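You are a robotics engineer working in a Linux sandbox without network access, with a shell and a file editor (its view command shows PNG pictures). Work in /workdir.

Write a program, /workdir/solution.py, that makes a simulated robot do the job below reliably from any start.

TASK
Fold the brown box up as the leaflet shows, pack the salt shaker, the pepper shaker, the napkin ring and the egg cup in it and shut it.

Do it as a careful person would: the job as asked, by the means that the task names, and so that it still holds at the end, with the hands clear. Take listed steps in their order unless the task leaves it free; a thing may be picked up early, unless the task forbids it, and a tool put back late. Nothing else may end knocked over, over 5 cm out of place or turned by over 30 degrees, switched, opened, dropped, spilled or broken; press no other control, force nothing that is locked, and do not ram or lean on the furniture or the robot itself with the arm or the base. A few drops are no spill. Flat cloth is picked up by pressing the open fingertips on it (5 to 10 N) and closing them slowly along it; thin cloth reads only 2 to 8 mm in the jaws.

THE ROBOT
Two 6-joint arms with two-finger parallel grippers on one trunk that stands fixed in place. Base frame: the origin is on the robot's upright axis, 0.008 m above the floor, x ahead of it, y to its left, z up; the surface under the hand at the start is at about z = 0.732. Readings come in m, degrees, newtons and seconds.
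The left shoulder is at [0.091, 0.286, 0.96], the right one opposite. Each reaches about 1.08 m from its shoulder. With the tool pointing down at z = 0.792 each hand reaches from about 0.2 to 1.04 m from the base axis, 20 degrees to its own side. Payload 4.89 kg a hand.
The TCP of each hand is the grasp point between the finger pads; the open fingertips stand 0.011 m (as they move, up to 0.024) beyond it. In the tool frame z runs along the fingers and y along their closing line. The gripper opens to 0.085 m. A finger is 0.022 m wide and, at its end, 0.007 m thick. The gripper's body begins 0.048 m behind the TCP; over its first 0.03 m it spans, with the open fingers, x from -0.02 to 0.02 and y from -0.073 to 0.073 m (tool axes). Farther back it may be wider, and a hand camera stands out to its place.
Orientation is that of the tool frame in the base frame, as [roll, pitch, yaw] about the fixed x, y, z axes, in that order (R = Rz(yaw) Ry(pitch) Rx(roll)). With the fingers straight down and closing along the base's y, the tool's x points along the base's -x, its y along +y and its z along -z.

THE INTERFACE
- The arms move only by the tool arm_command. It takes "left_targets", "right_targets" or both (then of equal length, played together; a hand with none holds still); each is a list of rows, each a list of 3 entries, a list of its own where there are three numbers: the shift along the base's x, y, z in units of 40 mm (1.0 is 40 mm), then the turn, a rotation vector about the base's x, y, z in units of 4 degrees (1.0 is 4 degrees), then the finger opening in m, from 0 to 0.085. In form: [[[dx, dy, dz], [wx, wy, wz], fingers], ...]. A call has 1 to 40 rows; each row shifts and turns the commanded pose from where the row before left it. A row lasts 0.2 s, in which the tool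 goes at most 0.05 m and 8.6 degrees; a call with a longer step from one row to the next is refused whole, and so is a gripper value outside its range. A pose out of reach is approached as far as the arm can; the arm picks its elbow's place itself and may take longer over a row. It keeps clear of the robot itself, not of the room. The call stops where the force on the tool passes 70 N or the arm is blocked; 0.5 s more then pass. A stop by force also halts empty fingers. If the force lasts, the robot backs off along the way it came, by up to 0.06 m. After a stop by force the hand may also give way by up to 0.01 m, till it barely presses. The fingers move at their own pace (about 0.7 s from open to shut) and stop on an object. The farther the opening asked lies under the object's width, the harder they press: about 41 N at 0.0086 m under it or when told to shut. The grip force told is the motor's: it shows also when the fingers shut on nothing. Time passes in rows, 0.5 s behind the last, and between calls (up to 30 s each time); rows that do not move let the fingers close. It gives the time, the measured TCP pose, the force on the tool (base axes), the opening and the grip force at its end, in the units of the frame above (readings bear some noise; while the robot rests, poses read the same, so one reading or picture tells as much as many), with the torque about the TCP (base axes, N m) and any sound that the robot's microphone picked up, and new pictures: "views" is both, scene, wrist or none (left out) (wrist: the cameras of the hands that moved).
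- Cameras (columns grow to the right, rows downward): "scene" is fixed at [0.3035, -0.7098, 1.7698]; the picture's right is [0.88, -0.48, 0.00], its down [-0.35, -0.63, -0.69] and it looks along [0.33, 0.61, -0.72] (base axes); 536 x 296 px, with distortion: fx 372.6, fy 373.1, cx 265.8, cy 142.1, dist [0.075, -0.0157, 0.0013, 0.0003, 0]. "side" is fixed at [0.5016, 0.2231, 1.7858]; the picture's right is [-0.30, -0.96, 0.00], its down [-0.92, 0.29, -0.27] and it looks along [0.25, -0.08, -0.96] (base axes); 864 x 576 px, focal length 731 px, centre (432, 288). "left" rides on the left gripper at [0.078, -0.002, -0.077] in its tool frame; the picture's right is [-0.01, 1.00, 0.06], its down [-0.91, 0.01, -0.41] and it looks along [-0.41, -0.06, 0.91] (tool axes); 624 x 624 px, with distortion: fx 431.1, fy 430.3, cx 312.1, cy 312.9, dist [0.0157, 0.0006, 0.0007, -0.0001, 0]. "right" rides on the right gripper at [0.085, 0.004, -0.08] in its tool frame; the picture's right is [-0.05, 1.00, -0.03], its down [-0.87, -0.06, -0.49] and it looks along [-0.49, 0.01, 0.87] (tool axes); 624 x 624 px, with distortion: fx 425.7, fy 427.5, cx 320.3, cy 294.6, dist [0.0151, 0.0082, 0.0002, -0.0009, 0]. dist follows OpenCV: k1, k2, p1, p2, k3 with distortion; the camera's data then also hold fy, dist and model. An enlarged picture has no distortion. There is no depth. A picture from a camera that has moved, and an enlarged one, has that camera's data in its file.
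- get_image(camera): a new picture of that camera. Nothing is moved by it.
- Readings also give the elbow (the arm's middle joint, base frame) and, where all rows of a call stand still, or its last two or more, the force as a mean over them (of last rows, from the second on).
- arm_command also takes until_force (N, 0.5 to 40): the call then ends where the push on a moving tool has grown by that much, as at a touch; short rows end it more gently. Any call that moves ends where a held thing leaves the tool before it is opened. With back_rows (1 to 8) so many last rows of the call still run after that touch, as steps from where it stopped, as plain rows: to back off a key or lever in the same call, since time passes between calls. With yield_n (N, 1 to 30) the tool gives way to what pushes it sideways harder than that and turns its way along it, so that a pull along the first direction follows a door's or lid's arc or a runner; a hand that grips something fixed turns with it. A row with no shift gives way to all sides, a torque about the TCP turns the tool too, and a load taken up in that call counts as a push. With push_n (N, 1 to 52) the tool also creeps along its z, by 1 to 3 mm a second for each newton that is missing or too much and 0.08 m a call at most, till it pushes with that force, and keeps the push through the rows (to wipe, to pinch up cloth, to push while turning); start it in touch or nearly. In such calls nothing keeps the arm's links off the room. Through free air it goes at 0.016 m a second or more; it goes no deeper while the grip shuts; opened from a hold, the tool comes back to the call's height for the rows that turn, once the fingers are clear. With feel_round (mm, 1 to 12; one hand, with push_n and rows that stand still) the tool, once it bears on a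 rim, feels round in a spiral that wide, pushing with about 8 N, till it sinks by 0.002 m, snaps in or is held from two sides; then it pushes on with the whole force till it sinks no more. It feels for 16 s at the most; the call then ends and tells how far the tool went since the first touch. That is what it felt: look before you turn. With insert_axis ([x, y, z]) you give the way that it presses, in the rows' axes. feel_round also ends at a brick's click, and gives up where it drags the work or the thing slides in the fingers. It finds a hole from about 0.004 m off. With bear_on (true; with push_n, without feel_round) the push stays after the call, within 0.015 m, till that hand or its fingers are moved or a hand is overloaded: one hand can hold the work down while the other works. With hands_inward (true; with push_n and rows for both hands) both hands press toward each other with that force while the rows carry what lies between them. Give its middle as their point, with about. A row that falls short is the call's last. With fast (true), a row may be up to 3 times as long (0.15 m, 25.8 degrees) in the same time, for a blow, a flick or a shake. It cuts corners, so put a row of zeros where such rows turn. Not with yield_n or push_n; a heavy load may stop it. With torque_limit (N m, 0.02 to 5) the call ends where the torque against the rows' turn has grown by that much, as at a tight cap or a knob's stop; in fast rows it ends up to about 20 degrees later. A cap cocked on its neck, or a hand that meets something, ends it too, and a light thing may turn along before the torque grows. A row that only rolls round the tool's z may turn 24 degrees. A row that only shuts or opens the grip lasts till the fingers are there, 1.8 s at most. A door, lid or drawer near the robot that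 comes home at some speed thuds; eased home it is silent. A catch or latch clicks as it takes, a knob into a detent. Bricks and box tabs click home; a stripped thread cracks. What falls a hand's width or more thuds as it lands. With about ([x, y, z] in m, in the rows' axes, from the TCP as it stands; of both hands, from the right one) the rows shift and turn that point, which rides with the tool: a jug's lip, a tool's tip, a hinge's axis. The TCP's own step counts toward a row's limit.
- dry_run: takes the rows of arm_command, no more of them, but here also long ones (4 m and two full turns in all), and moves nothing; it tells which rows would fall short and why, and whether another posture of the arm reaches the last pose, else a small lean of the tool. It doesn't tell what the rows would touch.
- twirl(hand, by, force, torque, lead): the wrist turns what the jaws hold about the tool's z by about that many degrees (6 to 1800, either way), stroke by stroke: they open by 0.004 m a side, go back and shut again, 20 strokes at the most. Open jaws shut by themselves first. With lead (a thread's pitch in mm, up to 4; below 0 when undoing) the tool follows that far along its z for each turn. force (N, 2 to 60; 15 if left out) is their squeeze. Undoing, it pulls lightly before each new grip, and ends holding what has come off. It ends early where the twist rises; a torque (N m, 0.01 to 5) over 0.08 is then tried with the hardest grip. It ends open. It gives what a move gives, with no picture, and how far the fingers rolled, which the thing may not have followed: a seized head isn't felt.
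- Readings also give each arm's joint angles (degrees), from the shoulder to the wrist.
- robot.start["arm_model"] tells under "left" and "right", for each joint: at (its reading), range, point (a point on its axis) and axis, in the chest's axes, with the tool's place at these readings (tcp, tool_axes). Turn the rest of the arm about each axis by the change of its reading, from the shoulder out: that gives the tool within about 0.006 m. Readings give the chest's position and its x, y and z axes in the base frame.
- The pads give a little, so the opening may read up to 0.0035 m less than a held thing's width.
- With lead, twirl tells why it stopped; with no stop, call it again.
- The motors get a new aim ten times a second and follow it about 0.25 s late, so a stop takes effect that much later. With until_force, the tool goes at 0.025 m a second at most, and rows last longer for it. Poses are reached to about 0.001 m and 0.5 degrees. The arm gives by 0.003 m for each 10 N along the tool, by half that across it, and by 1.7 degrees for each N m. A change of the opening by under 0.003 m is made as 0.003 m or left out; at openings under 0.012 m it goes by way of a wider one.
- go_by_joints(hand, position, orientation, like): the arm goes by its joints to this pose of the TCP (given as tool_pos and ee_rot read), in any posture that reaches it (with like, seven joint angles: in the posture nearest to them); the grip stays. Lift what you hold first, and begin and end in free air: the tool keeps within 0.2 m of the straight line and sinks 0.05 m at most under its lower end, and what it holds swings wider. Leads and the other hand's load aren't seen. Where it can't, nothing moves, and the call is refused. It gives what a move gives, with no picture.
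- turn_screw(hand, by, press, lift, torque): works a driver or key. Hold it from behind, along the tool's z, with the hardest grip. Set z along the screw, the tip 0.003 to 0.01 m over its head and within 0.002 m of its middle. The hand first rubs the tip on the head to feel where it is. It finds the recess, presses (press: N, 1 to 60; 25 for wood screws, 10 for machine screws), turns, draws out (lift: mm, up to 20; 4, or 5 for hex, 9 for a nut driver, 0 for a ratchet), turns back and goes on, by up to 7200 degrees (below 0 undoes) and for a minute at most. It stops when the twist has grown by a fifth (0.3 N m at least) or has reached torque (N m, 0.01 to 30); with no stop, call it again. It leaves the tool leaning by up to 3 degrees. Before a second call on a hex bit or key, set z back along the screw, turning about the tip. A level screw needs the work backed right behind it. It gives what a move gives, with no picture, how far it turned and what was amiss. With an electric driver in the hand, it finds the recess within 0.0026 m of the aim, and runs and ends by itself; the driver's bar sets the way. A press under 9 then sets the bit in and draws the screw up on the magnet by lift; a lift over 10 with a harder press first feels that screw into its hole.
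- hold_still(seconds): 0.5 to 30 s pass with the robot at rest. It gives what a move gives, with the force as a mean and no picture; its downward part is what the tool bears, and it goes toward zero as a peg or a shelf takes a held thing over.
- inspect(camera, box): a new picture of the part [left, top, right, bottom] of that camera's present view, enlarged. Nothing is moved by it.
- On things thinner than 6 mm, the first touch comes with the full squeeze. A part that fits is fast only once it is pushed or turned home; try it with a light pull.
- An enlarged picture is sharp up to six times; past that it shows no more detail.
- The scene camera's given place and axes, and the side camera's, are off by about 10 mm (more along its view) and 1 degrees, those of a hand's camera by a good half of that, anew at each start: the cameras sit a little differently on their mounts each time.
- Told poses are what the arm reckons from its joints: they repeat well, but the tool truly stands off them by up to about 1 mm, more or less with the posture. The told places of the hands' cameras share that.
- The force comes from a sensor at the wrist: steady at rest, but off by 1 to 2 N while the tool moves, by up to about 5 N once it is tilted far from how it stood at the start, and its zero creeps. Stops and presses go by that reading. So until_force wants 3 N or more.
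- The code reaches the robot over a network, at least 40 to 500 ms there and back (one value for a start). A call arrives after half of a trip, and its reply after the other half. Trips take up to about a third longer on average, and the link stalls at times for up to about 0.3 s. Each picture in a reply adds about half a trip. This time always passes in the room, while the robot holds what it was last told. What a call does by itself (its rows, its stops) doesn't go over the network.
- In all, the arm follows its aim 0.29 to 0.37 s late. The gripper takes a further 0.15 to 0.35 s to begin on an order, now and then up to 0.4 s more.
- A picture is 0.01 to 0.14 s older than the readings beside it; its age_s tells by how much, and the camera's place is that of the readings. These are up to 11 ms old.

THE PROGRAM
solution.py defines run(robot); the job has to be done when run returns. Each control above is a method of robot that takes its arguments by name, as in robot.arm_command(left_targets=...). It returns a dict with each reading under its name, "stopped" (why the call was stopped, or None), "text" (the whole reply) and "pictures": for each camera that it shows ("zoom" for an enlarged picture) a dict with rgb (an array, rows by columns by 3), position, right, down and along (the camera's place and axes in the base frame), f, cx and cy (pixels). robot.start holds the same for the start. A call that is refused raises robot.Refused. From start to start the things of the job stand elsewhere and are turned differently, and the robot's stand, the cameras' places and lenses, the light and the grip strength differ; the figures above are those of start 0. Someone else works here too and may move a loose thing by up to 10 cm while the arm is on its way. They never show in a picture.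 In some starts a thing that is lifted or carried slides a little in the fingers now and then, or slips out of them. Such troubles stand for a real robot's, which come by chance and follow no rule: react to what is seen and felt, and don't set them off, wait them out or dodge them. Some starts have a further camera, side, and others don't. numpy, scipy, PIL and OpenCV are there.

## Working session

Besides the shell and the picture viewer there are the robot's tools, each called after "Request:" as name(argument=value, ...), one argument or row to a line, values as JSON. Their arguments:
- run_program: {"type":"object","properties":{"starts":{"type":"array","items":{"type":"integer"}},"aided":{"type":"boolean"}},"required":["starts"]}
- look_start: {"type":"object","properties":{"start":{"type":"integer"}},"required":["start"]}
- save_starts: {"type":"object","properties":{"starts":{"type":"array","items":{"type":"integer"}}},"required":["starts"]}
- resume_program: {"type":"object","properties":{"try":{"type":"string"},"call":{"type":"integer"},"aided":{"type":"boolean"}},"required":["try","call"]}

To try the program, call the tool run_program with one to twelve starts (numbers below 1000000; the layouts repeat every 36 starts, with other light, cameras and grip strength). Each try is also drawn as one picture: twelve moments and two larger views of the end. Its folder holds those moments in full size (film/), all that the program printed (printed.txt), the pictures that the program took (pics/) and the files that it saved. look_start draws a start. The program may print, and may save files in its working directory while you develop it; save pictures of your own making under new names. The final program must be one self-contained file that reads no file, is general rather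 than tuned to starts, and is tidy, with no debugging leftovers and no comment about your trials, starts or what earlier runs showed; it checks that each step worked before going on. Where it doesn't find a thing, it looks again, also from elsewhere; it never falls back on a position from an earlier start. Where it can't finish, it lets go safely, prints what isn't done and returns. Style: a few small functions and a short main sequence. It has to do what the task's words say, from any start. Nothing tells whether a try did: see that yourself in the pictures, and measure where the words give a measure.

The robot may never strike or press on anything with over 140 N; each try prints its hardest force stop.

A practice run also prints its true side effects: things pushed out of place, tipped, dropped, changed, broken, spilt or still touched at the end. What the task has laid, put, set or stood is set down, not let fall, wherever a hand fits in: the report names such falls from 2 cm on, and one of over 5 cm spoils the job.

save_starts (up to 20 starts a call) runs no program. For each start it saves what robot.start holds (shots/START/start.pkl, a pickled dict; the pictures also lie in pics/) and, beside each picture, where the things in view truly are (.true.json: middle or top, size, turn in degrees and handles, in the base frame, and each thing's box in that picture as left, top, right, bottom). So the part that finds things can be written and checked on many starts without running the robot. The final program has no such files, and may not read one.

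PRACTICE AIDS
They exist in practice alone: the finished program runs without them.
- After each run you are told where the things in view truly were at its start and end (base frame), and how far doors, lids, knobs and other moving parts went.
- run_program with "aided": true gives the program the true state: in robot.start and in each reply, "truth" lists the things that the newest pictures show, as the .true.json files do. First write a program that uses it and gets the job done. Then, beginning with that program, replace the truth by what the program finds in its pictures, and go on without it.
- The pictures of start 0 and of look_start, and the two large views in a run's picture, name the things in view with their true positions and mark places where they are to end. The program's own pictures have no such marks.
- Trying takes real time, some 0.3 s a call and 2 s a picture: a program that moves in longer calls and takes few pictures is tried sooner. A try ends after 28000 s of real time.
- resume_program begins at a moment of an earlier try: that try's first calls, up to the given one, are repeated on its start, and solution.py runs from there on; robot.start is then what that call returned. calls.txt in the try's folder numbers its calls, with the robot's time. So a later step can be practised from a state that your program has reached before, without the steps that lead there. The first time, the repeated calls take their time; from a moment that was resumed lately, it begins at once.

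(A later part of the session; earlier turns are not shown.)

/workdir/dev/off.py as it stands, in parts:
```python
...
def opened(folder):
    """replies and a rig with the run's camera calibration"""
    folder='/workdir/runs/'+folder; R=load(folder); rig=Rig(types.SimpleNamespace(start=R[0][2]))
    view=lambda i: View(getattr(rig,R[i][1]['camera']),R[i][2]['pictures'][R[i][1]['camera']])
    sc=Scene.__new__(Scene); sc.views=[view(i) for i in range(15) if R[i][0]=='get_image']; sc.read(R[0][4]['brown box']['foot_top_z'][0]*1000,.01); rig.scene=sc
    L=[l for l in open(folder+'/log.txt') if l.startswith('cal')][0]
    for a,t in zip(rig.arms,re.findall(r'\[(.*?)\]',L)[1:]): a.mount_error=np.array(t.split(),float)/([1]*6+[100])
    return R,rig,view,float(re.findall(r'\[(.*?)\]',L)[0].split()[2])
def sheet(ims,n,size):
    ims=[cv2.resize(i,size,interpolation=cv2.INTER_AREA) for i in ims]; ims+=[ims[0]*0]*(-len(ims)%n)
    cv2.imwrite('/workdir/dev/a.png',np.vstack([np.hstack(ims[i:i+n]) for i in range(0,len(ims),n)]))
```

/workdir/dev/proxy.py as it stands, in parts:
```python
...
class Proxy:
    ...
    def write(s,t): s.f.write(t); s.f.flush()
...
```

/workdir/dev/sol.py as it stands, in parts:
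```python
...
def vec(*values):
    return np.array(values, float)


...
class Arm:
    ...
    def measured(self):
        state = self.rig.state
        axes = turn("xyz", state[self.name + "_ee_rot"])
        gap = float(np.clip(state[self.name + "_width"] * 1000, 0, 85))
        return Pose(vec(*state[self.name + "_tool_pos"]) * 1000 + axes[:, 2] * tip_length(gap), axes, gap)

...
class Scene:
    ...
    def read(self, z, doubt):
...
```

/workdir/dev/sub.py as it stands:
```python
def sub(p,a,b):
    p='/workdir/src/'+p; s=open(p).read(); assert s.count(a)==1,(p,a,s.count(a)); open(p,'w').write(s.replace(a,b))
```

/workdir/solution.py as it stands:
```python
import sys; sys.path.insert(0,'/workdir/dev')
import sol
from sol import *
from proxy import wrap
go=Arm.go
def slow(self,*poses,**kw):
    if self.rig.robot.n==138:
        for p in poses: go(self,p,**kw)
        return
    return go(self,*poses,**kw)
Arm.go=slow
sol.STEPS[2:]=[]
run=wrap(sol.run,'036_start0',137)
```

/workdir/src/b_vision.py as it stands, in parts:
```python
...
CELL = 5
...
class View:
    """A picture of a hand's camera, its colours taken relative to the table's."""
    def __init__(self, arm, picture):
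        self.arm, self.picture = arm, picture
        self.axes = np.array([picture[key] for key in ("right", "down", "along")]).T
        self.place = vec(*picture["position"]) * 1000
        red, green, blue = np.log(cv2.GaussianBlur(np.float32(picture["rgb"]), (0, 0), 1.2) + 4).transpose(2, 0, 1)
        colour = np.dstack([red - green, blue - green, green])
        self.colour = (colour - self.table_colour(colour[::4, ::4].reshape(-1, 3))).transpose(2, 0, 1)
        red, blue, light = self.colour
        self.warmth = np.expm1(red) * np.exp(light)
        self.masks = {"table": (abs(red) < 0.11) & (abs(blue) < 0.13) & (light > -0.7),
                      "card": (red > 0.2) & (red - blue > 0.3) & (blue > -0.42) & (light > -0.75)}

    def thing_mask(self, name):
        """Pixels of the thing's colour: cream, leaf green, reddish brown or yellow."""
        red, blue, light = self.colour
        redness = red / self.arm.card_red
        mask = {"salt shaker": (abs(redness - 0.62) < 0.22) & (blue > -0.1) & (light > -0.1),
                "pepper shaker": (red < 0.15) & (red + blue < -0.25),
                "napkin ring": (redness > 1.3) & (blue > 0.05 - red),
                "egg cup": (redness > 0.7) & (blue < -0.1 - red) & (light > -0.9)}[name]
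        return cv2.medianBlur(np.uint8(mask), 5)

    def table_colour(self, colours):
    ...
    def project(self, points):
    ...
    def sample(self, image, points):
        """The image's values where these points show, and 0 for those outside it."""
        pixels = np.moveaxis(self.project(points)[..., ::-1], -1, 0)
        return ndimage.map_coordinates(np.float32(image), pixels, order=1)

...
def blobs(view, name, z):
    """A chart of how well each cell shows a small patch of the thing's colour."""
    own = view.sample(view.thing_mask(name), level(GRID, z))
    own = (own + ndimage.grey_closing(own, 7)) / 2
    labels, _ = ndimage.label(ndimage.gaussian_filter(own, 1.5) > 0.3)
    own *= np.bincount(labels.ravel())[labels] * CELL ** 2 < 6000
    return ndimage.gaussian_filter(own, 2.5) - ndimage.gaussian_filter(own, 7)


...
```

```bash
cd /workdir && cat src/d_fold.py
```

```text
# ---------------------------------------------------------------- folding

class Crease:
    """An arm at work on a panel: places are how far out from the crease, and how high."""

    def __init__(self, arm, frame, length, camera=90):
        self.arm, self.frame, self.length, self.camera = arm, frame, length, camera * arm.side

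    def pose(self, out, z, lean, gap):
        """Puts the inner edge of the outer fingertip at this place, with the wrist leant outward."""
        cos, sin = unit(lean)
        return self.frame.pose((out - cos * gap / 2, 0, z + sin * gap / 2), hand(self.camera, lean), gap)

    def felt(self, lean):
        tip, _, gap = self.arm.measured()
        return self.frame.into(tip)[::2] + unit(-lean) * gap / 2


def park(arm, box, x=0, camera=180):
    lift(arm, max(box.origin[2] + 110, arm.aim.tip[2]))
    arm.go(box.pose((x, 200 * arm.side, 130), box.axes.T @ arm.aim.axes, arm.aim.gap),
           box.pose((x, 200 * arm.side, 130), hand(camera * arm.side), arm.aim.gap))


def hold(arm, box, x):
    """Presses the card on the table, on the arm's own side, till the hand is next moved."""
    pose = box.pose((x, 45 * arm.side, 8), hand(90 * arm.side, 25, 90 * arm.side), 0)
    arm.go(pose._replace(tip=box.out((x, 130 * arm.side, 120))), raised(pose, 100))
    touch(arm, pose, 8)
    arm.go(arm.aim, arm.aim, push_n=38, bear_on=True, insert_axis=[-0.24, 0, -0.97])


def prise(crease, top, back=15):
    """Feels for the flat panel's edge, lifts it by that edge and lets it spring back.
    Returns whether the panel came along; the crease's place is corrected by what was felt."""
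    arm, length = crease.arm, crease.length

    def at(out, z):
        return crease.pose(out, z, 8, 45)

    def load():
        return (arm.force() - free) @ crease.frame.axes
    arm.go(at(length + 13, 90))
    arm.go(at(length + 13, 5), step=25)
    free = arm.force()
    for z in (-1.5, -3, -4.5, -6):
        arm.go(at(length + 13, z), step=3)
        if load()[2] > 2:
            break
    z = crease.felt(8)[1]
    arm.go(at(length + 12, z - 1))
    for overlap in np.arange(-3, 18, 2.5):
        arm.go(at(length - overlap, z - 1), step=3)
        if load()[0] > 6:
            break
    else:
        arm.go(at(length + 13, 8), step=10)
        return False
    print("edge", crease.felt(8)[0] - length, z)  #D
    crease.frame = crease.frame.child(crease.felt(8)[0] - length, 0)
    arm.go(*[at(*(length - 6) * unit(angle) + (0, z - 0.5 * (angle == 0))) for angle in np.linspace(0, top, 12)])
    lifted = np.linalg.norm(load()) > 3
    arm.go(*[at(*(length + 5) * unit(angle)) for angle in np.linspace(top, back, 4)], step=10)
    return lifted


def swing(crease, top, seconds):
    """Gets under the prised panel, bends it over and holds it till the crease has set."""
    arm, length = crease.arm, crease.length

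    def at(angle):
        under = np.interp(angle, (14, 35, 65), (0.242 * length - 3, 0.242 * length - 2, 14))
        lean = np.interp(angle, (120, 170), (25, 8))
        edge = vec(0, CARD / 2) + length * unit(angle) + CARD / 2 * unit(angle - 90)
        return crease.pose(*edge - under * unit(max(90 - lean, angle)), lean, 35)
    arm.go(crease.pose(length + 5, 4, 25, 35), step=10)
    arm.go(*map(at, np.linspace(14, top, 18)), step=8)
    arm.rig.wait(seconds)
    loaded = arm.force()
    arm.go(*map(at, np.linspace(top, 0.55 * top, 5)), step=15)
    arm.shift(crease.frame.axes @ (8, 0, 50))
    arm.rig.wait(0.5)
    print("swing", np.linalg.norm(loaded - arm.force()))  #D
    return np.linalg.norm(loaded - arm.force()) > 1.5


def fold_panel(name, crease, prised, top, seconds):
    for _ in range(4):
        prise(crease, prised)
        if swing(crease, top, seconds):
            return
    raise Failed(f"the {name} does not fold")


def fold_side(arm, box):
    fold_panel("side", Crease(arm, box.child(0, FLOOR_Y * arm.side, 90 * arm.side), WALL + 0.2), 40, 157, 12)


def fold_wing(arm, box):
    fold_panel("wing", Crease(arm, box.child(-240, WING_Y * arm.side, 90 * arm.side), WING), 46, 165, 10)


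def fold_ear(arm, box, end):
    """Sweeps an ear of the standing side inward with the shut fingers; end is 1 in front, -1 at the back."""
    mirror = vec(end, arm.side)

    def at(angle):
        normal = unit(90 - angle)
        finger = CARD / 2 + max(abs(normal) @ (11, 6), abs(normal) @ (7.5, 13))
        place = (vec(EAR_X, 93) + 42 * unit(-angle) + finger * normal) * mirror
        lean = np.interp(angle, (40, 120), (10, 0))
        return box.pose((*place, np.interp(angle, (0, 100), (14, 24))), hand(180, lean, 90 * arm.side), 0)
    unfolded = box.out([(*(vec(EAR_X, 95) + 45 * unit(angle)) * mirror, 40) for angle in range(0, 30, 2)])
    for _ in range(3):
        arm.go(raised(at(-40), 70))
        arm.go(at(-40), step=25)
        arm.go(*map(at, np.linspace(-30, 147, 16)), step=12)
        arm.rig.wait(8)
        arm.go(*map(at, np.linspace(147, 80, 5)), step=15)
        lift(arm, box.origin[2] + 90)
        view = arm.look()
        print("ear", view.sample(view.masks["card"], unfolded).mean(), view.sample(view.masks["table"], unfolded).mean())  #D
        if view.sample(view.masks["card"], unfolded).mean() < 0.3:
            return
    raise Failed("an ear does not fold in")


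def roll_pose(crease, wall, bend, gap):
    """The back of the inner finger against the inner wall, which is so far bent from the front wall."""
    lean, slope = 10, wall + bend
    across, up, along, normal = unit(-lean), unit(90 - lean), unit(slope), unit(slope - 90)
    edge = vec(0, CARD / 2) + WALL * unit(wall) + WALL_TOP * unit(wall + bend / 2) + CARD / 2 * normal + 50 * along
    under = np.interp(slope, (24, 55, 110, 140), (17, 30, 30, 16))
    if slope < 90 - lean:
        return crease.pose(*edge + (gap + 13) * across - under * up, lean, gap)
    corners = [-gap * across, -(gap + 6) * across, 6 * up - (gap + 13) * across]
    nearest = min(corner @ normal for corner in corners)
    return crease.pose(*edge - (under + corners[1] @ along) * along - nearest * normal, lean, gap)


def roll_front_wall(arm, box):
    """Stands the front wall up and rolls the inner wall over; ends with the jaws astride both.
    Returns the box's frame, corrected by what was felt."""
    inner = Crease(arm, box.child(143, 15 * arm.side), 53.5)
    for _ in range(4):
        prise(inner, 70, back=24)
        box = inner.frame.child(-143, -15 * arm.side)
        crease = Crease(arm, box.child(FLOOR_X, 15 * arm.side), WALL)
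        start = roll_pose(crease, 0, 24, 0)
        outside = start._replace(tip=start.tip + box.axes @ (8, 0, 0))
        arm.go(raised(arm.aim, 30), raised(outside, 35))
        arm.go(outside, step=20)
        arm.go(*[roll_pose(crease, *stage) for stage in (
            (0, 24, 0), (1, 33, 0), (4, 40, 0), (8, 46, 0), (12, 53, 0), (15, 62, 0), (20, 68, 0), (28, 68, 0),
            (36, 67, 0), (44, 65, 0), (52, 63, 8), (60, 61, 16), (68, 59, 24), (76, 57, 32), (86, 52, 40))], step=8)
        arm.go(*[roll_pose(crease, 86, bend, 40) for bend in np.linspace(55, 100, 8)], step=10)
        arm.go(crease.pose(2, 40, 5, 40), *[crease.pose(2, z, 0, gap) for z, gap in (
            (32, 40), (26, 38), (22, 34), (21, 28), (20, 22), (20, 16), (20, 13))], step=4)
        if arm.set_gap(4) > 7:
            return box
        let_go(arm, 40)
    raise Failed("the front wall does not roll over")


def lock_tabs(arm, box):
    """Presses the top of the wall that the other hand pinches, till its tabs are heard to click into the floor."""
    rig, axes = arm.rig, hand(90 * arm.side, 20, 90 * arm.side)
    lift(arm, box.origin[2] + 80)
    arm.go(box.pose((-20, 70 * arm.side, 85), axes, 0), box.pose((81, 65 * arm.side, 85), axes, 0))
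    for pinch in (7.5, 4, 8.5, 0):
        rig.other(arm).set_gap(pinch)
        arm.go(box.pose((81, 62 * arm.side, 64), axes, 0), step=10)
        print("pinch", rig.other(arm).measured().gap)  #D
        for _ in range(10):
            arm.shift((0, 0, -3), step=1.5)
            if arm.force()[2] > (35 if rig.clicked else 45):
                break
        lift(arm, box.origin[2] + 100)
        if rig.clicked:
            return
    raise Failed("the tabs do not click into their slots")


def side_grip(arm, box, x, lean):
    """Takes hold of the side wall."""
    pose = box.pose((x, 92 * arm.side, 30), hand(180, lean), 30)
    arm.go(pose._replace(tip=pose.tip - 90 * pose.axes[:, 2]))
    arm.go(pose, step=20)
    if arm.set_gap(0) < 0.8:
        raise Failed("the side wall is not between the fingers")
    return arm.aim


def let_go(arm, gap=30):
    arm.set_gap(gap)
    arm.shift(-70 * arm.aim.axes[:, 2])


def about_back_crease(box, pose, angle):
    """The pose turned about the back wall's crease; positive angles raise the lid's end."""
    axis = box.out((-FLOOR_X, 0, CARD / 2))
    spin = box.axes @ turn("y", angle) @ box.axes.T
    return Pose(axis + spin @ (pose.tip - axis), spin @ pose.axes, pose.gap)


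def fold_back_wall(arm, box, way):
    """Slides the box ahead by way and, while the other hand holds the lid down, stands the tray on its
    back wall for a while. Returns the box's new frame."""
    grip = side_grip(arm, box, -35, 35)
    park(arm.rig.other(arm), box, way - 220, 90)

    def at(angle, share):
        pose = about_back_crease(box, grip, -angle)
        return pose._replace(tip=pose.tip + box.axes @ (way * share, 0, 0))
    arm.go(*[at(angle, 0.6 + angle / 50) for angle in range(0, 21, 5)], step=12)
    hold(arm.rig.other(arm), box, way - 220)
    arm.go(*[at(angle, 1) for angle in range(25, 91, 5)], step=12)
    arm.rig.wait(8)
    arm.go(*[at(angle, 1) for angle in np.linspace(90, 25, 12)])
    let_go(arm)
    return box.child(way, 0)


def change_hands(arm, box, x, camera=180):
    """The arm takes over holding the card down, and the other one makes ready."""
    park(arm, box, x, 90)
    hold(arm, box, x)
    park(arm.rig.other(arm), box, x, camera)


def find_tray(rig, scene):
    moved = scene.locate(look_down(rig, scene, 260, 90), TRAY, BEHIND_TRAY)
    print("tray", scene.box.origin, scene.box.yaw, moved)  #D
    return scene.box


def slide_tray(rig, scene, goal):
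    arm = rig.left
    park(rig.right, scene.box, 0, 90)
    side_grip(arm, scene.box, 0, 0)
    arm.go(goal.pose((0, 92, 30), hand(180), 0), step=12)
    let_go(arm)
    scene.box = goal


def fold_tray(rig, scene):
    left, right, box = rig.left, rig.right, scene.box
    rig.move({arm: [box.pose((0, 200 * arm.side, 130), hand(camera), 0)] for arm, camera in ((left, 180), (right, -90))})
    hold(right, box, 0)
    fold_side(left, box)
    change_hands(left, box, 0)
    fold_side(right, box)
    fold_ear(right, box, 1)
    change_hands(right, box, -45)
    fold_ear(left, box, 1)
    park(left, box, 120, 90)
    box = roll_front_wall(left, box)
    lock_tabs(right, box)
    park(right, box, 0, 90)
    let_go(left, 40)


def fold_lid(rig, scene):
    left, right, home = rig.left, rig.right, scene.box
    box = find_tray(rig, scene)
    park(right, box)
    hold(left, box, 30)
    fold_ear(right, box, -1)
    change_hands(right, box, 30)
    fold_ear(left, box, -1)
    scene.box = box = fold_back_wall(left, box, 390 - scene.table.into(box.origin)[0])
    park(left, box, -220)
    fold_wing(left, box)
    change_hands(left, box, -220)
    fold_wing(right, box)
    park(right, box, -300, 90)
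    fold_panel("flap", Crease(right, box.child(-302.6, -45, 180), FLAP, camera=-90), 46, 106, 5)
    park(right, box, -100, 90)
    left.go(*[about_back_crease(box, left.aim, angle) for angle in range(3, 55, 3)])
    lift(left, box.origin[2] + 220)
    find_tray(rig, scene)
    slide_tray(rig, scene, home)
```

```bash
cd /workdir && cat src/e_pack.py; cat dev/t13.py dev/off.py dev/wrapper.py dev/mk.sh
```

```text
# ---------------------------------------------------------------- packing

SLOTS = [(-8 + x * spread, y * spread, CARD) for spread in (1, 1.3) for y in (-35, 35) for x in (30, -30)]
BESIDE_TRAY = [(x, y, 0) for x in (-40, 40, 120, 200) for y in (180, 250)]
GRIP_HEIGHT = {"salt shaker": 14, "pepper shaker": 14, "napkin ring": 10, "egg cup": 20}
OPEN, SHUT = 62, 20
Grasp = namedtuple("Grasp", "name foot camera lean")


def grasp_pose(grasp, gap, above=0):
    """Fingers about a thing, with the wrist leant away from the camera's side."""
    axes = hand(grasp.camera, grasp.lean, grasp.camera + 180)
    return Pose(grasp.foot + (0, 0, GRIP_HEIGHT[grasp.name] + 10 + above) + 10 * axes[:, 2], axes, gap)


def hand_points(pose):
    """Points on the outside of the fingers, the gripper's body and its camera."""
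    finger = ((0, 11, 0), (0, 11, 6), (6, 11, 13), (20, 11, 0), (20, 11, 13), (36, 11, 0), (36, 11, 14),
              (42, 14, 26), (47, 14, 32), (55, 16, 0), (60, 18, 36), (80, 20, 40))
    points = [(x * wide, y * (pose.gap / 2 + out), -back) for back, wide, out in finger for x in (-1, 0, 1) for y in (-1, 1)]
    points += [(x, y, z) for x, z in ((100, -105), (100, -140), (-58, -105), (-58, -145)) for y in (-25, 25)]
    return pose.tip + np.array(points) @ pose.axes.T


def depth_in_tray(box, points):
    """How far these points are inside the tray's walls."""
    x, y, _ = box.into(points).T
    return np.min([78 - x, x + 81, 89 - abs(y)], 0)


def other_feet(scene, name):
    return [foot for other, foot in scene.things.items() if other != name and foot is not None]


def hand_room(arm, scene, grasp, gap):
    """The least gap between the hand in this grasp and all else; far below zero if the arm cannot get there."""
    pose = grasp_pose(grasp, gap)
    x, y, _ = arm.wrist(pose.tip, pose.axes)[0] - arm.shoulder
    tips = [pose.tip, pose.tip + (0, 0, 90)]
    if abs(grasp.camera - 180 - np.degrees(np.arctan2(y, x))) > 160 or not scene.reaches(arm, tips, pose.axes, FULL_REACH):
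        return -1000
    points = hand_points(pose)
    x, y, z = scene.box.into(points).T
    depth = depth_in_tray(scene.box, points)
    gaps = [np.maximum(depth if depth_in_tray(scene.box, grasp.foot) > 0 else -depth - 10, z - 57),
            np.max([x + 90, abs(y) - 92, z + 0.75 * (x + 80)], 0), lookup(scene.room, points)]
    gaps += [np.hypot(np.linalg.norm((points - foot)[:, :2], axis=1), 2 * np.maximum(z - 44, 0)) - 23
             for foot in other_feet(scene, grasp.name)]
    return min(np.min(gaps), 15) - 5 * (not scene.reaches(arm, tips, pose.axes))


def plan_pick(arm, scene, name):
    def merit(grasp):
        return hand_room(arm, scene, grasp, OPEN) - 0.25 * grasp.lean - 0.01 * abs(grasp.camera - 180)
    best = max((Grasp(name, scene.things[name], camera, lean) for camera in range(10, 341, 10) for lean in range(0, 56, 5)),
               key=merit)
    print("pick", *best, merit(best))  #D
    if merit(best) < -500:
        raise Failed(f"the {name} is out of reach")
    return best


def plan_put(arm, scene, held, gap):
    """The free place in the tray that leaves the opening fingers the most room; if the thing is held too
    aslant for any, a place beside the tray from which it can be taken anew."""
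    def merit(grasp):
        free = min([np.linalg.norm(grasp.foot - foot) - 46 for foot in other_feet(scene, held.name)], default=99)
        room = hand_room(arm, scene, grasp, gap) - 0.005 * abs(grasp.camera - held.camera)
        if depth_in_tray(scene.box, grasp.foot) < 0:
            return min(room, free / 4) - 18
        return min(room, 3 * free, 6 - 0.005 * abs(grasp.camera - held.camera))
    best = max((held._replace(foot=scene.box.out(place), camera=camera)
                for place in SLOTS + BESIDE_TRAY for camera in range(10, 321, 10)), key=merit)
    print("put", scene.box.into(best.foot), best[2:], merit(best))  #D
    return best


def look_for(scene, name, views, near=None):
    likely = 1 if near is None else np.interp(np.linalg.norm(GRID - near[:2], axis=-1), (20, 125, 135), (1, 0.5, 0))
    foot = scene.things[name] = find_thing(views, name, scene.table.origin[2], scene.open * likely)
    if foot is not None and depth_in_tray(scene.box, foot) > 0:
        foot[2] += CARD
    return foot


def pick(arm, scene, name):
    """Comes down on the thing, seeing on the way that it is still there; returns the grasp, or None."""
    grasp = plan_pick(arm, scene, name)
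    for above, guard in ((90, {}), (42, {}), (0, {"step": 5, "until_force": 4})):
        if arm.go(*[grasp_pose(grasp, OPEN, above)] * 2, **guard):
            break
        foot = look_for(scene, name, [arm.look()], grasp.foot)
        print("seen", foot)  #D
        if foot is None or np.linalg.norm(foot - grasp.foot) > 15:
            break
        if above:
            grasp = grasp._replace(foot=foot)
        elif SHUT + 4 < arm.set_gap(SHUT) < OPEN - 6:
            return grasp
    arm.set_gap(OPEN)
    lift(arm, grasp.foot[2] + 110)
    return None


def put(arm, scene, held):
    """Carries the held thing over, sets it down and lets go; returns whether it stayed in the hand till then."""
    gap = arm.measured().gap + 9

    def holding():
        return arm.measured().gap > SHUT + 4
    for _ in range(3):
        goal = plan_put(arm, scene, held, gap)
        way = zip(np.linspace(held.foot, goal.foot, 7), np.linspace(held.camera, goal.camera, 7))
        arm.go(*[grasp_pose(held._replace(foot=foot, camera=camera), SHUT, 78) for foot, camera in way], step=20)
        held = goal
        if not holding() or scene.locate([each.look() for each in arm.rig.arms], TRAY, BEHIND_TRAY) < 5:
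            break
    if holding():
        arm.go(grasp_pose(goal, SHUT, -6), step=4, until_force=4)
        print("down", arm.measured().tip - grasp_pose(goal, SHUT).tip)  #D
    arrived = holding()
    scene.things[held.name] = goal.foot if arrived else None
    arm.set_gap(gap)
    lift(arm, scene.box.origin[2] + 110)
    return arrived


def stowed(scene, name):
    """Whether the thing is in the tray, clear of where the lid's wings and flap go."""
    return scene.things[name] is not None and depth_in_tray(scene.box, scene.things[name]) > 27


def pack(rig, scene):
    arm, packed = rig.left, []
    for attempt in range(14):
        views = look_down(rig, scene, 260, 90)
        scene.locate(views, TRAY, BEHIND_TRAY)
        for name in packed:
            look_for(scene, name, views, scene.box.origin)
        packed = [name for name in packed if stowed(scene, name)]
        print("packed", [scene.box.into(scene.things[name])[:2] for name in packed])  #D
        if len(packed) == len(THINGS):
            return
        name = next(name for name in THINGS if name not in packed)
        if scene.things[name] is None:
            views += survey(rig, 40 * (attempt % 3 - 1))
            for other in THINGS.keys() - packed:
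                look_for(scene, other, views)
        rig.move({arm: [scene.box.pose((0, 150, 180), hand(180), OPEN)],
                  rig.right: [scene.box.pose((0, -330, 330), hand(-90), 85)]})
        held = scene.things[name] is not None and pick(arm, scene, name)
        if held and put(arm, scene, held):
            packed.append(name)
        arm.go(scene.box.pose((0, 150, 180), hand(180), OPEN))
    raise Failed(f"the {name} could not be packed")


# ---------------------------------------------------------------- shutting

def sweep_pose(back, angle):
    """Shut fingertips behind the lid, when it stands at this angle from lying open."""
    wall = np.interp(angle, (0, 45, 110), (0, 45, 90))
    along = np.interp(angle, (30, 65, 100, 150), (150, 145, 125, 48))
    place = vec(0, CARD / 2) + WALL * unit(wall) + along * unit(angle) + 4.6 * unit(angle - 90)
    return back.pose(*place, np.interp(angle, (60, 120), (22, 32)), 0)


def tuck_pose(front, rise, bend):
    """One fingertip on the lid, which rises by so much, and the other on its flap, which is so far bent."""
    corner = vec(-FLOOR_X, CARD / 2 + WALL) + LID * unit(rise)
    place = corner + 27 * unit(rise - bend) + CARD / 2 * unit(rise - bend + 90)
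    depth = (corner - place) @ unit(rise + 90) + CARD / 2
    return front.pose(*place, np.degrees(np.arcsin(depth / 70)) - rise, 70)


def close_lid(rig, box):
    left, right = rig.left, rig.right
    back, front = Crease(left, box.child(-FLOOR_X, 0, 180), LID, camera=-90), Crease(right, box, FLAP)
    start = back.pose(242, 38, 12, 0)
    rig.move({left: [raised(start, 180)], right: [front.pose(115, 110, 15, 0)]})
    right.go(front.pose(108, 36, 15, 0), front.pose(100, 34, 15, 0), step=20)
    left.go(start)
    left.go(back.pose(205, 38, 22, 0), *[sweep_pose(back, angle) for angle in np.linspace(20, 132, 22)], step=20)
    right.go(front.pose(135, 70, 10, 0), front.pose(140, 170, 5, 0))
    left.go(*[sweep_pose(back, angle) for angle in np.linspace(135, 152, 6)])
    right.go(*[front.pose(98, 150, 0, 70)] * 2)
    right.go(front.pose(98, 115, 0, 70), step=8)
    left.shift(box.axes @ (-25, 0, 30))
    left.go(box.pose((-135, 0, 110), hand(180, 20, 180), 85))
    left.go(*[box.pose((x, 0, 36), hand(180, 20, 180), 85) for x in (-112, -98.5)], step=15)
    right.go(*[tuck_pose(front, *angles) for angles in
               ((28, 55), (28, 70), (26, 88), (23, 102), (21, 110), (17, 110), (14, 108), (11, 104))], step=4)
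    right.go(front.pose(80, 68, 3, 70), front.pose(81, 66, -5, 70), front.pose(81, 63.5, -7, 70), step=3)
    rig.wait(10)
    right.shift((0, 0, 20), step=5)
    left.shift(box.axes @ (-20, 0, 0))
    rig.move({arm: [raised(arm.aim, 100)] for arm in rig.arms})


def stands_out(view, box):
    """How much card, in square mm, shows beside the outline of the shut box."""
    away = 2 * ndimage.distance_transform_edt(view.silhouette(TRAY, box, 2) == 0)
    beside = box.origin + level(2 * np.argwhere((away > 10) & (away < 35)) - 380, 0)
    return 4 * view.sample(view.masks["card"], beside).sum()


def shut(rig, scene):
    for _ in range(3):
        close_lid(rig, find_tray(rig, scene))
        views = look_down(rig, scene, 260, 90)
        scene.locate(views, TRAY)
        print("out", [stands_out(view, scene.box) for view in views])  #D
        if max(stands_out(view, scene.box) for view in views) < 100:
            return
    raise Failed("the lid does not stay shut")


from off import *
# best effective heights, and scores
import sol
D={k:[] for k in THINGS}; S={k:[] for k in THINGS}
FP={k:[] for k in THINGS}
for f in ['036_start%d'%s for s in(9,10,12,13,23,28,31)]:
    R,rig,view,z=opened(f)
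    print([None if p is None else round(np.linalg.norm(p[:2]-np.array(R[0][4][k]['centre'][:2])*1000)) for k,p in rig.scene.things.items()],end=' ')
    for i,r in enumerate(R):
        if r[0]=='get_image' and ('pack' in r[3] or 'shut' in r[3]) and i%2:
            v=view(i); egg=blobs(v,'egg cup',z+20)
            for k in THINGS:
                c=np.array(r[4][k]['centre'])*1000
                if c[2]>z+40: continue
                b=blobs(v,k,z+THINGS[k])*rig.scene.open*(np.linalg.norm(GRID-c[:2],axis=-1)>35)*(egg<.15 if k[0]=='n' else 1)
                FP[k].append((round(float(b.max()),2),f[9:],i,GRID.reshape(-1,2)[b.argmax()].tolist()))
        if r[0]=='get_image' and ('pick' in r[3] or 'shut' in r[3] and 'find_tray' in r[3] and r[4]['brown box lid']['now']<5):
            v=view(i)
            for k in THINGS:
                c=np.array(r[4][k]['centre'])*1000
                if 'pick' in r[3] and np.linalg.norm(c[:2]/1000-R[i-1][2]['left_tool_pos'][:2])>.03: continue
                zz=z+3*('shut' in r[3])
                p=look_for(rig.scene,k,[v],c)
                S[k].append(float(lookup(ndimage.maximum_filter(blobs(v,k,zz+THINGS[k]),5),c[None])[0]))
                if p is None or np.linalg.norm(p[:2]-c[:2])>8: print(f,i,k,p if p is None else p-c,S[k][-1]); continue
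                D[k].append([*(p-c)[:2],*((c-v.place)[:2]/(v.place[2]-c[2]))])
for k in D:
    a=np.array(D[k]); h=(a[:,:2]*a[:,2:]).sum()/(a[:,2:]**2).sum(); e=np.linalg.norm(a[:,:2]-h*a[:,2:],axis=1)
    print(k,len(a),'h %.1f mean %.1f max %.1f'%(THINGS[k]+h,e.mean(),e.max()),(np.sort(S[k])[:5]*100).round())
    print('  false',sorted(FP[k])[::-1][:5])
from sol import *
from proxy import load
import pickle,time,types,glob,sys
poses=np.load('/workdir/dev/poses.npy')
def surveyed(folder,**kw):
    R=load(folder); rig=Rig(types.SimpleNamespace(start=R[0][2])); n=int(folder.split('start')[1])%36
    V=[View(getattr(rig,r[1]['camera']),r[2]['pictures'][r[1]['camera']]) for r in [r for r in R if r[0]=='get_image'][:10]]
    tb=Frame(*poses[n,:2]*1000,R[0][4]['brown box']['foot_top_z'][0]*1000,np.degrees(poses[n,2]))
    return R,rig,V,tb
def err(b,tb): return np.r_[b.origin-tb.origin,(b.yaw-tb.yaw+180)%360-180]
import re
def opened(folder):
    """replies and a rig with the run's camera calibration"""
    folder='/workdir/runs/'+folder; R=load(folder); rig=Rig(types.SimpleNamespace(start=R[0][2]))
    view=lambda i: View(getattr(rig,R[i][1]['camera']),R[i][2]['pictures'][R[i][1]['camera']])
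    sc=Scene.__new__(Scene); sc.views=[view(i) for i in range(15) if R[i][0]=='get_image']; sc.read(R[0][4]['brown box']['foot_top_z'][0]*1000,.01); rig.scene=sc
    L=[l for l in open(folder+'/log.txt') if l.startswith('cal')][0]
    for a,t in zip(rig.arms,re.findall(r'\[(.*?)\]',L)[1:]): a.mount_error=np.array(t.split(),float)/([1]*6+[100])
    return R,rig,view,float(re.findall(r'\[(.*?)\]',L)[0].split()[2])
def sheet(ims,n,size):
    ims=[cv2.resize(i,size,interpolation=cv2.INTER_AREA) for i in ims]; ims+=[ims[0]*0]*(-len(ims)%n)
    cv2.imwrite('/workdir/dev/a.png',np.vstack([np.hstack(ims[i:i+n]) for i in range(0,len(ims),n)]))
import sys; sys.path.insert(0,'/workdir/dev')
import sol
from proxy import wrap
run=wrap(sol.run)
cd /workdir; cat src/*.py > dev/sol.py
```

```bash
cd /workdir && sh dev/mk.sh && cp dev/wrapper.py solution.py && cd dev && cat proxy.py && cat > t14.py <<'E'
from off import *
R,rig,view,z=opened('036_start12')
ims=[]
for i in (295,297,299):
    v=view(i); im=v.picture['rgb'][...,::-1].copy()
    m=v.thing_mask('salt shaker')
    ims.append(im); o=im.copy(); o[m>0]=(255,0,255); ims.append(o)
sheet(ims,2,(400,400))
E
python t14.py
```

```text
import sys, pickle, time, traceback, numpy as np
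from scipy.spatial.transform import Rotation as Rot
np.set_printoptions(precision=1,suppress=True,linewidth=200)
class Proxy:
    """logs every call with the truth to log.txt, and all replies (without pixels) to replies.pkl"""
    def __init__(s,r,old=()):
        s.old=old; s.r=r; s.start=old[0][2] if old else r.start; s.Refused=r.Refused; s.n=0; s.f=open('log.txt','w'); s.A={}; s.T={}; s.R=[]; s.note(s.start,'start',{})
    def write(s,t): s.f.write(t); s.f.flush()
    def flush(s): pass
    def note(s,r,name,kw):
        out=[]
        for t in r.get('truth') or []:
            n=t['name']; s.T[n]=t
            if 'now' in t:
                k,v=''.join(w[0] for w in n.split()[2:]),round(t['now'])
                if abs(s.A.get(k,0)-v)>1: out.append('%s=%d'%(k,v)); s.A[k]=v
            elif 'inside' not in n and 'folded' not in n:
                v=np.array([*np.array(t['centre'])*1000,t['yaw'],t['tilt']]).round().astype(int)
                if abs(s.A.get(n,0)-v).max()>1: out.append('%s=%s'%(n.split()[0],','.join(map(str,v)))); s.A[n]=v
        st=[f.name for f in traceback.extract_stack() if f.filename.endswith('sol.py') and f.name not in('go','move','run','shift')]
        hs=[h for h in('left','right') if (h+'_targets' in kw or name=='hold_still') and h+'_force' in r]
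        def tip(h):
            w=r[h+'_width']*1000; p=np.array(r[h+'_tool_pos'])*1000+Rot.from_euler('xyz',r[h+'_ee_rot'],degrees=True).as_matrix()[:,2]*(np.sqrt(57.5**2-(w/2-5.7)**2)-33)
            return '%s %.0f,%.0f,%.1f w%.0f F%.0f,%.0f,%.0f'%(h[0],*p,w,*r[h+'_force'])
        ex=[l[:110] for l in r['text'].split('\n') if any(k in l for k in('heard','reach','stopped in','keeps','clear')) and 'as was asked' not in l]
        s.write(' '.join([str(s.n),'%.0fs'%r.get('time_s',0),'.'.join(st[-2:]),*map(tip,hs),*out,*ex,'touch'*('as was asked' in r['text'])])+'\n')
        s.R.append((name,kw,{**r,'pictures':{k:{a:b for a,b in v.items() if a!='rgb'} for k,v in (r.get('pictures') or {}).items()}},st,dict(s.T))); s.n+=1
    def __getattr__(s,name):
        def call(**kw):
            if s.n<len(s.old):
                assert s.old[s.n][0]==name,(s.n,name); r=s.old[s.n][2]
            else: r=getattr(s.r,name)(**kw)
            s.note(r,name,kw); return r
        return call
def wrap(main,folder=None,n=0):
    def run(robot):
        p=Proxy(robot,load('/workdir/runs/'+folder)[:n+1] if folder else ()); so=sys.stdout; sys.stdout=p
        try: main(p)
        except Exception: traceback.print_exc(file=p); so.write(traceback.format_exc()[-300:])
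        finally: sys.stdout=so; pickle.dump(p.R,open('replies.pkl','wb'))
    return run
def load(folder):
    """replies with their pictures"""
    import glob, cv2
    R=pickle.load(open(folder+'/replies.pkl','rb')); F={c:sorted(glob.glob(f'{folder}/pics/*_{c}.png')) for c in('left','right')}
    for c in F:
        P=[r[2]['pictures'][c] for r in R if c in r[2]['pictures']]
        for p,f in zip([p for p in P if 'file' not in p][::-1],F[c][::-1]): p['file']=f
        for p in P: p['rgb']=cv2.imread(p['file'])[...,::-1]
    return R
```

View /workdir/dev/a.png

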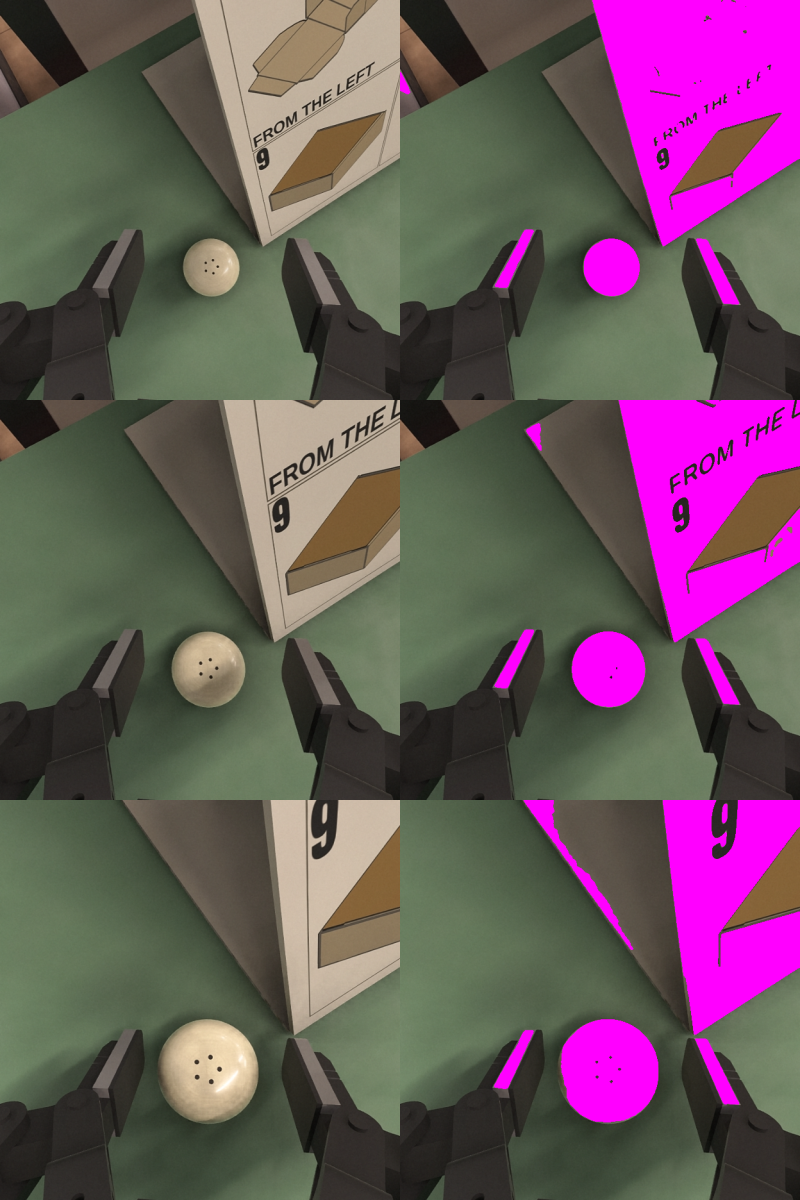

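```bash
cd /workdir/dev && cat > t14.py <<'E'
from off import *
np.set_printoptions(precision=2)
for s in (9,10,12,13,23,28,31):
    R,rig,view,z=opened('036_start%d'%s)
    I=[i for i,r in enumerate(R) if r[0]=='get_image' and 'pick' in r[3]][:3:2]
    for i in I:
        rig.state=R[i-1][2]; v=view(i); tip,axes,gap=v.arm.measured()
        c=np.array(R[i][4]['salt shaker']['centre'])*1000
        def col(p): 
            a=np.array([v.sample(ch,p) for ch in v.colour]); a[0]/=v.arm.card_red; a[1]/=v.arm.card_red
            return np.median(a,1)
        pad=tip+np.array([(11,y*(gap/2+3),-b) for y in(-1,1) for b in range(3,30,3)])@axes.T
        print(s,i,round(v.arm.card_red,2),'salt',col(c+np.random.uniform(-10,10,(50,3))),'pad',col(pad))
E
python t14.py
```

```text
9 284 0.4 salt [0.74 0.28 0.45] pad [ 0.44  0.47 -0.52]
9 288 0.4 salt [0.74 0.26 0.32] pad [ 0.44  0.46 -0.39]
10 283 0.46 salt [0.74 0.4  0.65] pad [ 0.48  0.6  -0.42]
10 287 0.46 salt [0.68 0.35 0.43] pad [ 0.39  0.49 -0.69]
12 295 0.38 salt [0.68 0.16 0.33] pad [ 0.61  0.52 -0.03]
12 299 0.38 salt [0.69 0.16 0.66] pad [0.61 0.5  0.08]
13 295 0.34 salt [0.72 0.3  0.45] pad [ 0.62  0.58 -0.11]
13 299 0.34 salt [0.71 0.29 0.35] pad [ 0.49  0.52 -0.28]
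23 282 0.46 salt [0.75 0.19 0.41] pad [ 0.57  0.48 -0.45]
23 286 0.46 salt [0.75 0.16 0.27] pad [ 0.48  0.41 -0.43]
28 295 0.36 salt [0.66 0.07 0.57] pad [ 0.37  0.3  -0.47]
28 299 0.36 salt [0.64 0.03 0.38] pad [ 0.33  0.27 -0.43]
31 294 0.35 salt [0.63 0.08 0.69] pad [ 0.44  0.41 -0.2 ]
31 298 0.35 salt [0.64 0.03 0.42] pad [ 0.31  0.32 -0.37]
```

```bash
cd /workdir/dev && cat > e.py <<'E'
from sub import sub
sub('b_vision.py','''        self.arm, self.picture = arm, picture
''','''        self.arm, self.picture, self.pose = arm, picture, arm.measured()
''')
sub('b_vision.py','''        """Pixels of the thing's colour: cream, leaf green, reddish brown or yellow."""''',
'''        """Pixels of the thing's colour (cream, leaf green, reddish brown or yellow), without the finger pads."""''')
sub('b_vision.py','''        return cv2.medianBlur(np.uint8(mask), 5)
''','''        mask = cv2.medianBlur(np.uint8(mask), 5)
        tip, axes, gap = self.pose
        for side in (-1, 1):
            pad = [(x, side * (gap / 2 + y), z) for x in (-13, 13) for y in (-1, 8) for z in (-40, 2)]
            cv2.fillConvexPoly(mask, cv2.convexHull(np.int32(self.project(tip + pad @ axes.T))), 0)
        return mask
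''')
sub('b_vision.py','''    own = (own + ndimage.grey_closing(own, 7)) / 2
    labels, _ = ndimage.label(ndimage.gaussian_filter(own, 1.5) > 0.3)
    own *= np.bincount(labels.ravel())[labels] * CELL ** 2 < 6000
''','''    labels, _ = ndimage.label(own > 0.3)
    own *= np.bincount(labels.ravel())[labels] * CELL ** 2 < 5000
    own = (own + ndimage.grey_closing(own, 7)) / 2
''')
E
python e.py; sh mk.sh; cd /workdir/dev; python - <<'E'
s=open('off.py').read()
s=s.replace("    view=lambda i: View(getattr(rig,R[i][1]['camera']),R[i][2]['pictures'][R[i][1]['camera']])\n","""    def view(i):
        rig.state=[r[2] for r in R[:i] if r[0]!='get_image'][-1]
        return View(getattr(rig,R[i][1]['camera']),R[i][2]['pictures'][R[i][1]['camera']])
""")
open('off.py','w').write(s)
E
time python t13.py
```

```text
[2, 4, 2, 2] [0, 2, 4, 3] [3, 8, 4, 4] 036_start12 363 salt shaker [  2.4  -7.9 -23. ] 0.5248783230781555
[4, 1, 4, 2] [2, 1, 3, 1] [3, 2, 4, 6] [5, 5, 4, 3] salt shaker 32 h 28.0 mean 2.9 max 5.5 [49. 51. 52. 54. 55.]
  false [(0.59, '9', 327, [565.0, 550.0]), (0.59, '31', 383, [955.0, -55.0]), (0.59, '31', 351, [955.0, -55.0]), (0.59, '31', 335, [955.0, -60.0]), (0.58, '31', 399, [955.0, -60.0])]
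pepper shaker 31 h 23.4 mean 2.1 max 5.5 [48. 49. 52. 53. 53.]
  false [(0.46, '28', 303, [710.0, 255.0]), (0.43, '28', 291, [705.0, 255.0]), (0.42, '23', 293, [740.0, 195.0]), (0.35, '28', 299, [675.0, 305.0]), (0.34, '10', 309, [1100.0, 315.0])]
napkin ring 28 h 19.7 mean 2.2 max 4.5 [35. 37. 37. 38. 38.]
  false [(0.51, '28', 323, [795.0, 315.0]), (0.51, '28', 303, [795.0, 315.0]), (0.49, '23', 343, [610.0, -30.0]), (0.46, '10', 279, [735.0, 320.0]), (0.45, '13', 303, [835.0, 240.0])]
egg cup 24 h 33.5 mean 2.1 max 6.9 [41. 44. 45. 46. 47.]
  false [(0.51, '28', 295, [835.0, 275.0]), (0.5, '31', 319, [830.0, 230.0]), (0.5, '31', 305, [830.0, 230.0]), (0.49, '23', 327, [620.0, 250.0]), (0.45, '13', 291, [695.0, 250.0])]
real	0m35.636s
user	0m38.975s
sys	0m0.355s
```

```bash
cd /workdir/dev && cat > t14.py <<'E'
from off import *
ims=[]
for s,i,k,p in ((9,327,'salt shaker',(565,550)),(31,383,'salt shaker',(955,-55)),(23,343,'napkin ring',(610,-30))):
    R,rig,view,z=opened('036_start%d'%s)
    v=view(i); im=v.picture['rgb'][...,::-1].copy()
    m=v.thing_mask(k)
    cv2.circle(im,tuple(np.int32(v.project(vec(*p,z+25))).tolist()),25,(255,0,0),2)
    ims.append(im); o=im.copy(); o[m>0]=(255,0,255); ims.append(o)
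sheet(ims,2,(400,400))
E
python t14.py
```

```text
(no output)
```

View /workdir/dev/a.png

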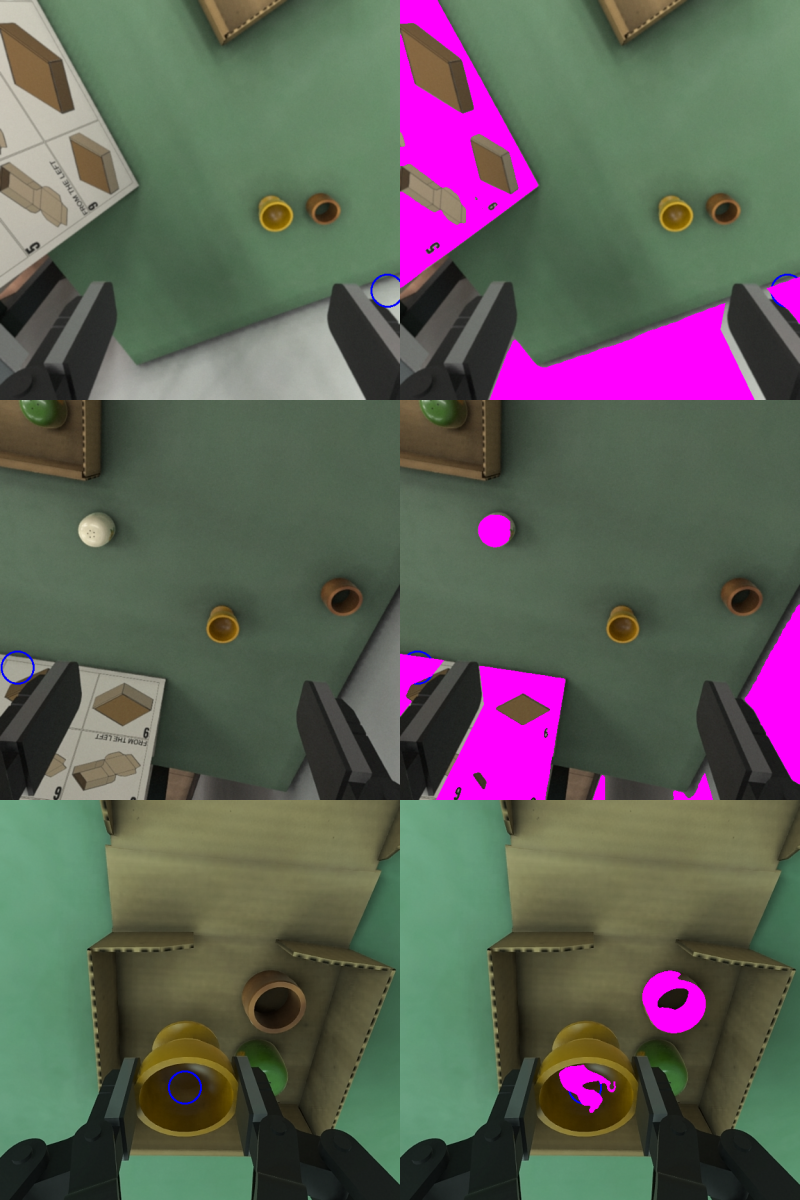

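```bash
cd /workdir/dev && cat > e.py <<'E'
from sub import sub
sub('b_vision.py','''        """Pixels of the thing's colour (cream, leaf green, reddish brown or yellow), without the finger pads."""''',
'''        """Whole patches of the thing's colour (cream, leaf green, reddish brown, yellow), but for the finger pads."""''')
sub('b_vision.py','''        mask = cv2.medianBlur(np.uint8(mask), 5)
''','''        labels, _ = ndimage.label(cv2.medianBlur(np.uint8(mask), 5))
        mask = np.uint8(~np.isin(labels, np.r_[0, labels[0], labels[-1], labels[:, 0], labels[:, -1]]))
''')
E
python e.py; sh mk.sh; cd /workdir/dev; python t13.py; cat /workdir/solution.py; cat lg.sh pk.sh
```

```text
[2, 3, 2, 2] [0, 2, 4, 3] [3, 3, 4, 2] 036_start12 363 salt shaker [  2.4  -7.9 -23. ] 0.5248783230781555
[4, 1, 4, 2] [2, 1, 3, 1] [3, 2, 4, 3] [5, 4, 4, 2] salt shaker 32 h 28.0 mean 2.9 max 5.5 [52. 52. 55. 55. 56.]
  false [(0.34, '28', 291, [590.0, 305.0]), (0.24, '28', 319, [685.0, 25.0]), (0.21, '12', 329, [870.0, 325.0]), (0.2, '9', 343, [815.0, 170.0]), (0.19, '9', 357, [815.0, 170.0])]
pepper shaker 31 h 23.4 mean 2.1 max 5.5 [48. 49. 52. 53. 53.]
  false [(0.46, '28', 303, [710.0, 255.0]), (0.43, '28', 291, [705.0, 255.0]), (0.34, '10', 309, [1100.0, 315.0]), (0.3, '28', 297, [680.0, 305.0]), (0.22, '28', 295, [680.0, 305.0])]
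napkin ring 28 h 19.7 mean 2.2 max 4.5 [35. 37. 37. 38. 38.]
  false [(0.49, '23', 343, [610.0, -30.0]), (0.42, '13', 403, [510.0, 30.0]), (0.39, '13', 367, [665.0, 35.0]), (0.37, '13', 401, [665.0, 35.0]), (0.36, '12', 319, [630.0, -75.0])]
egg cup 24 h 33.5 mean 2.1 max 6.9 [41. 44. 45. 46. 47.]
  false [(0.45, '13', 291, [695.0, 250.0]), (0.41, '31', 381, [810.0, 260.0]), (0.4, '31', 349, [810.0, 260.0]), (0.4, '31', 333, [810.0, 260.0]), (0.39, '31', 397, [810.0, 260.0])]
import sys; sys.path.insert(0,'/workdir/dev')
import sol
from proxy import wrap
run=wrap(sol.run)
# usage: lg.sh folder from to
awk -v a=$2 -v b=${3:-9999} '$2~/^[0-9]+s$/{n=$1} n>=a&&n<=b' /workdir/runs/$1/log.txt | awk '!(/look_down [lr]|\.look *$|park|__init__|lift|touch [lr]|wait/ && !/=|reach|stopped|heard/)' | sed -E 's/^([0-9]+) [0-9]+s [a-z_<>]+\./\1 /; s/-0([, ])/0\1/g' | cut -c1-190
# usage: pk.sh folder : log of the packing
awk '/ pack r /{p=1} /close_lid/{p=0} p' /workdir/runs/$1/log.txt | grep -v "^tray\|^  " | awk '!(/look_about|\.look *$|lift|look_down| pack [lr]/ && !/=|reach|stopped|heard/)' | sed -E 's/^([0-9]+) [0-9]+s [a-z_<>]+\./\1 /; s/-0([, ])/0\1/g; s/ F0,0,0//; s/Grasp\(foot=array//; s/; the commanded.*//' | cut -c1-170
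```

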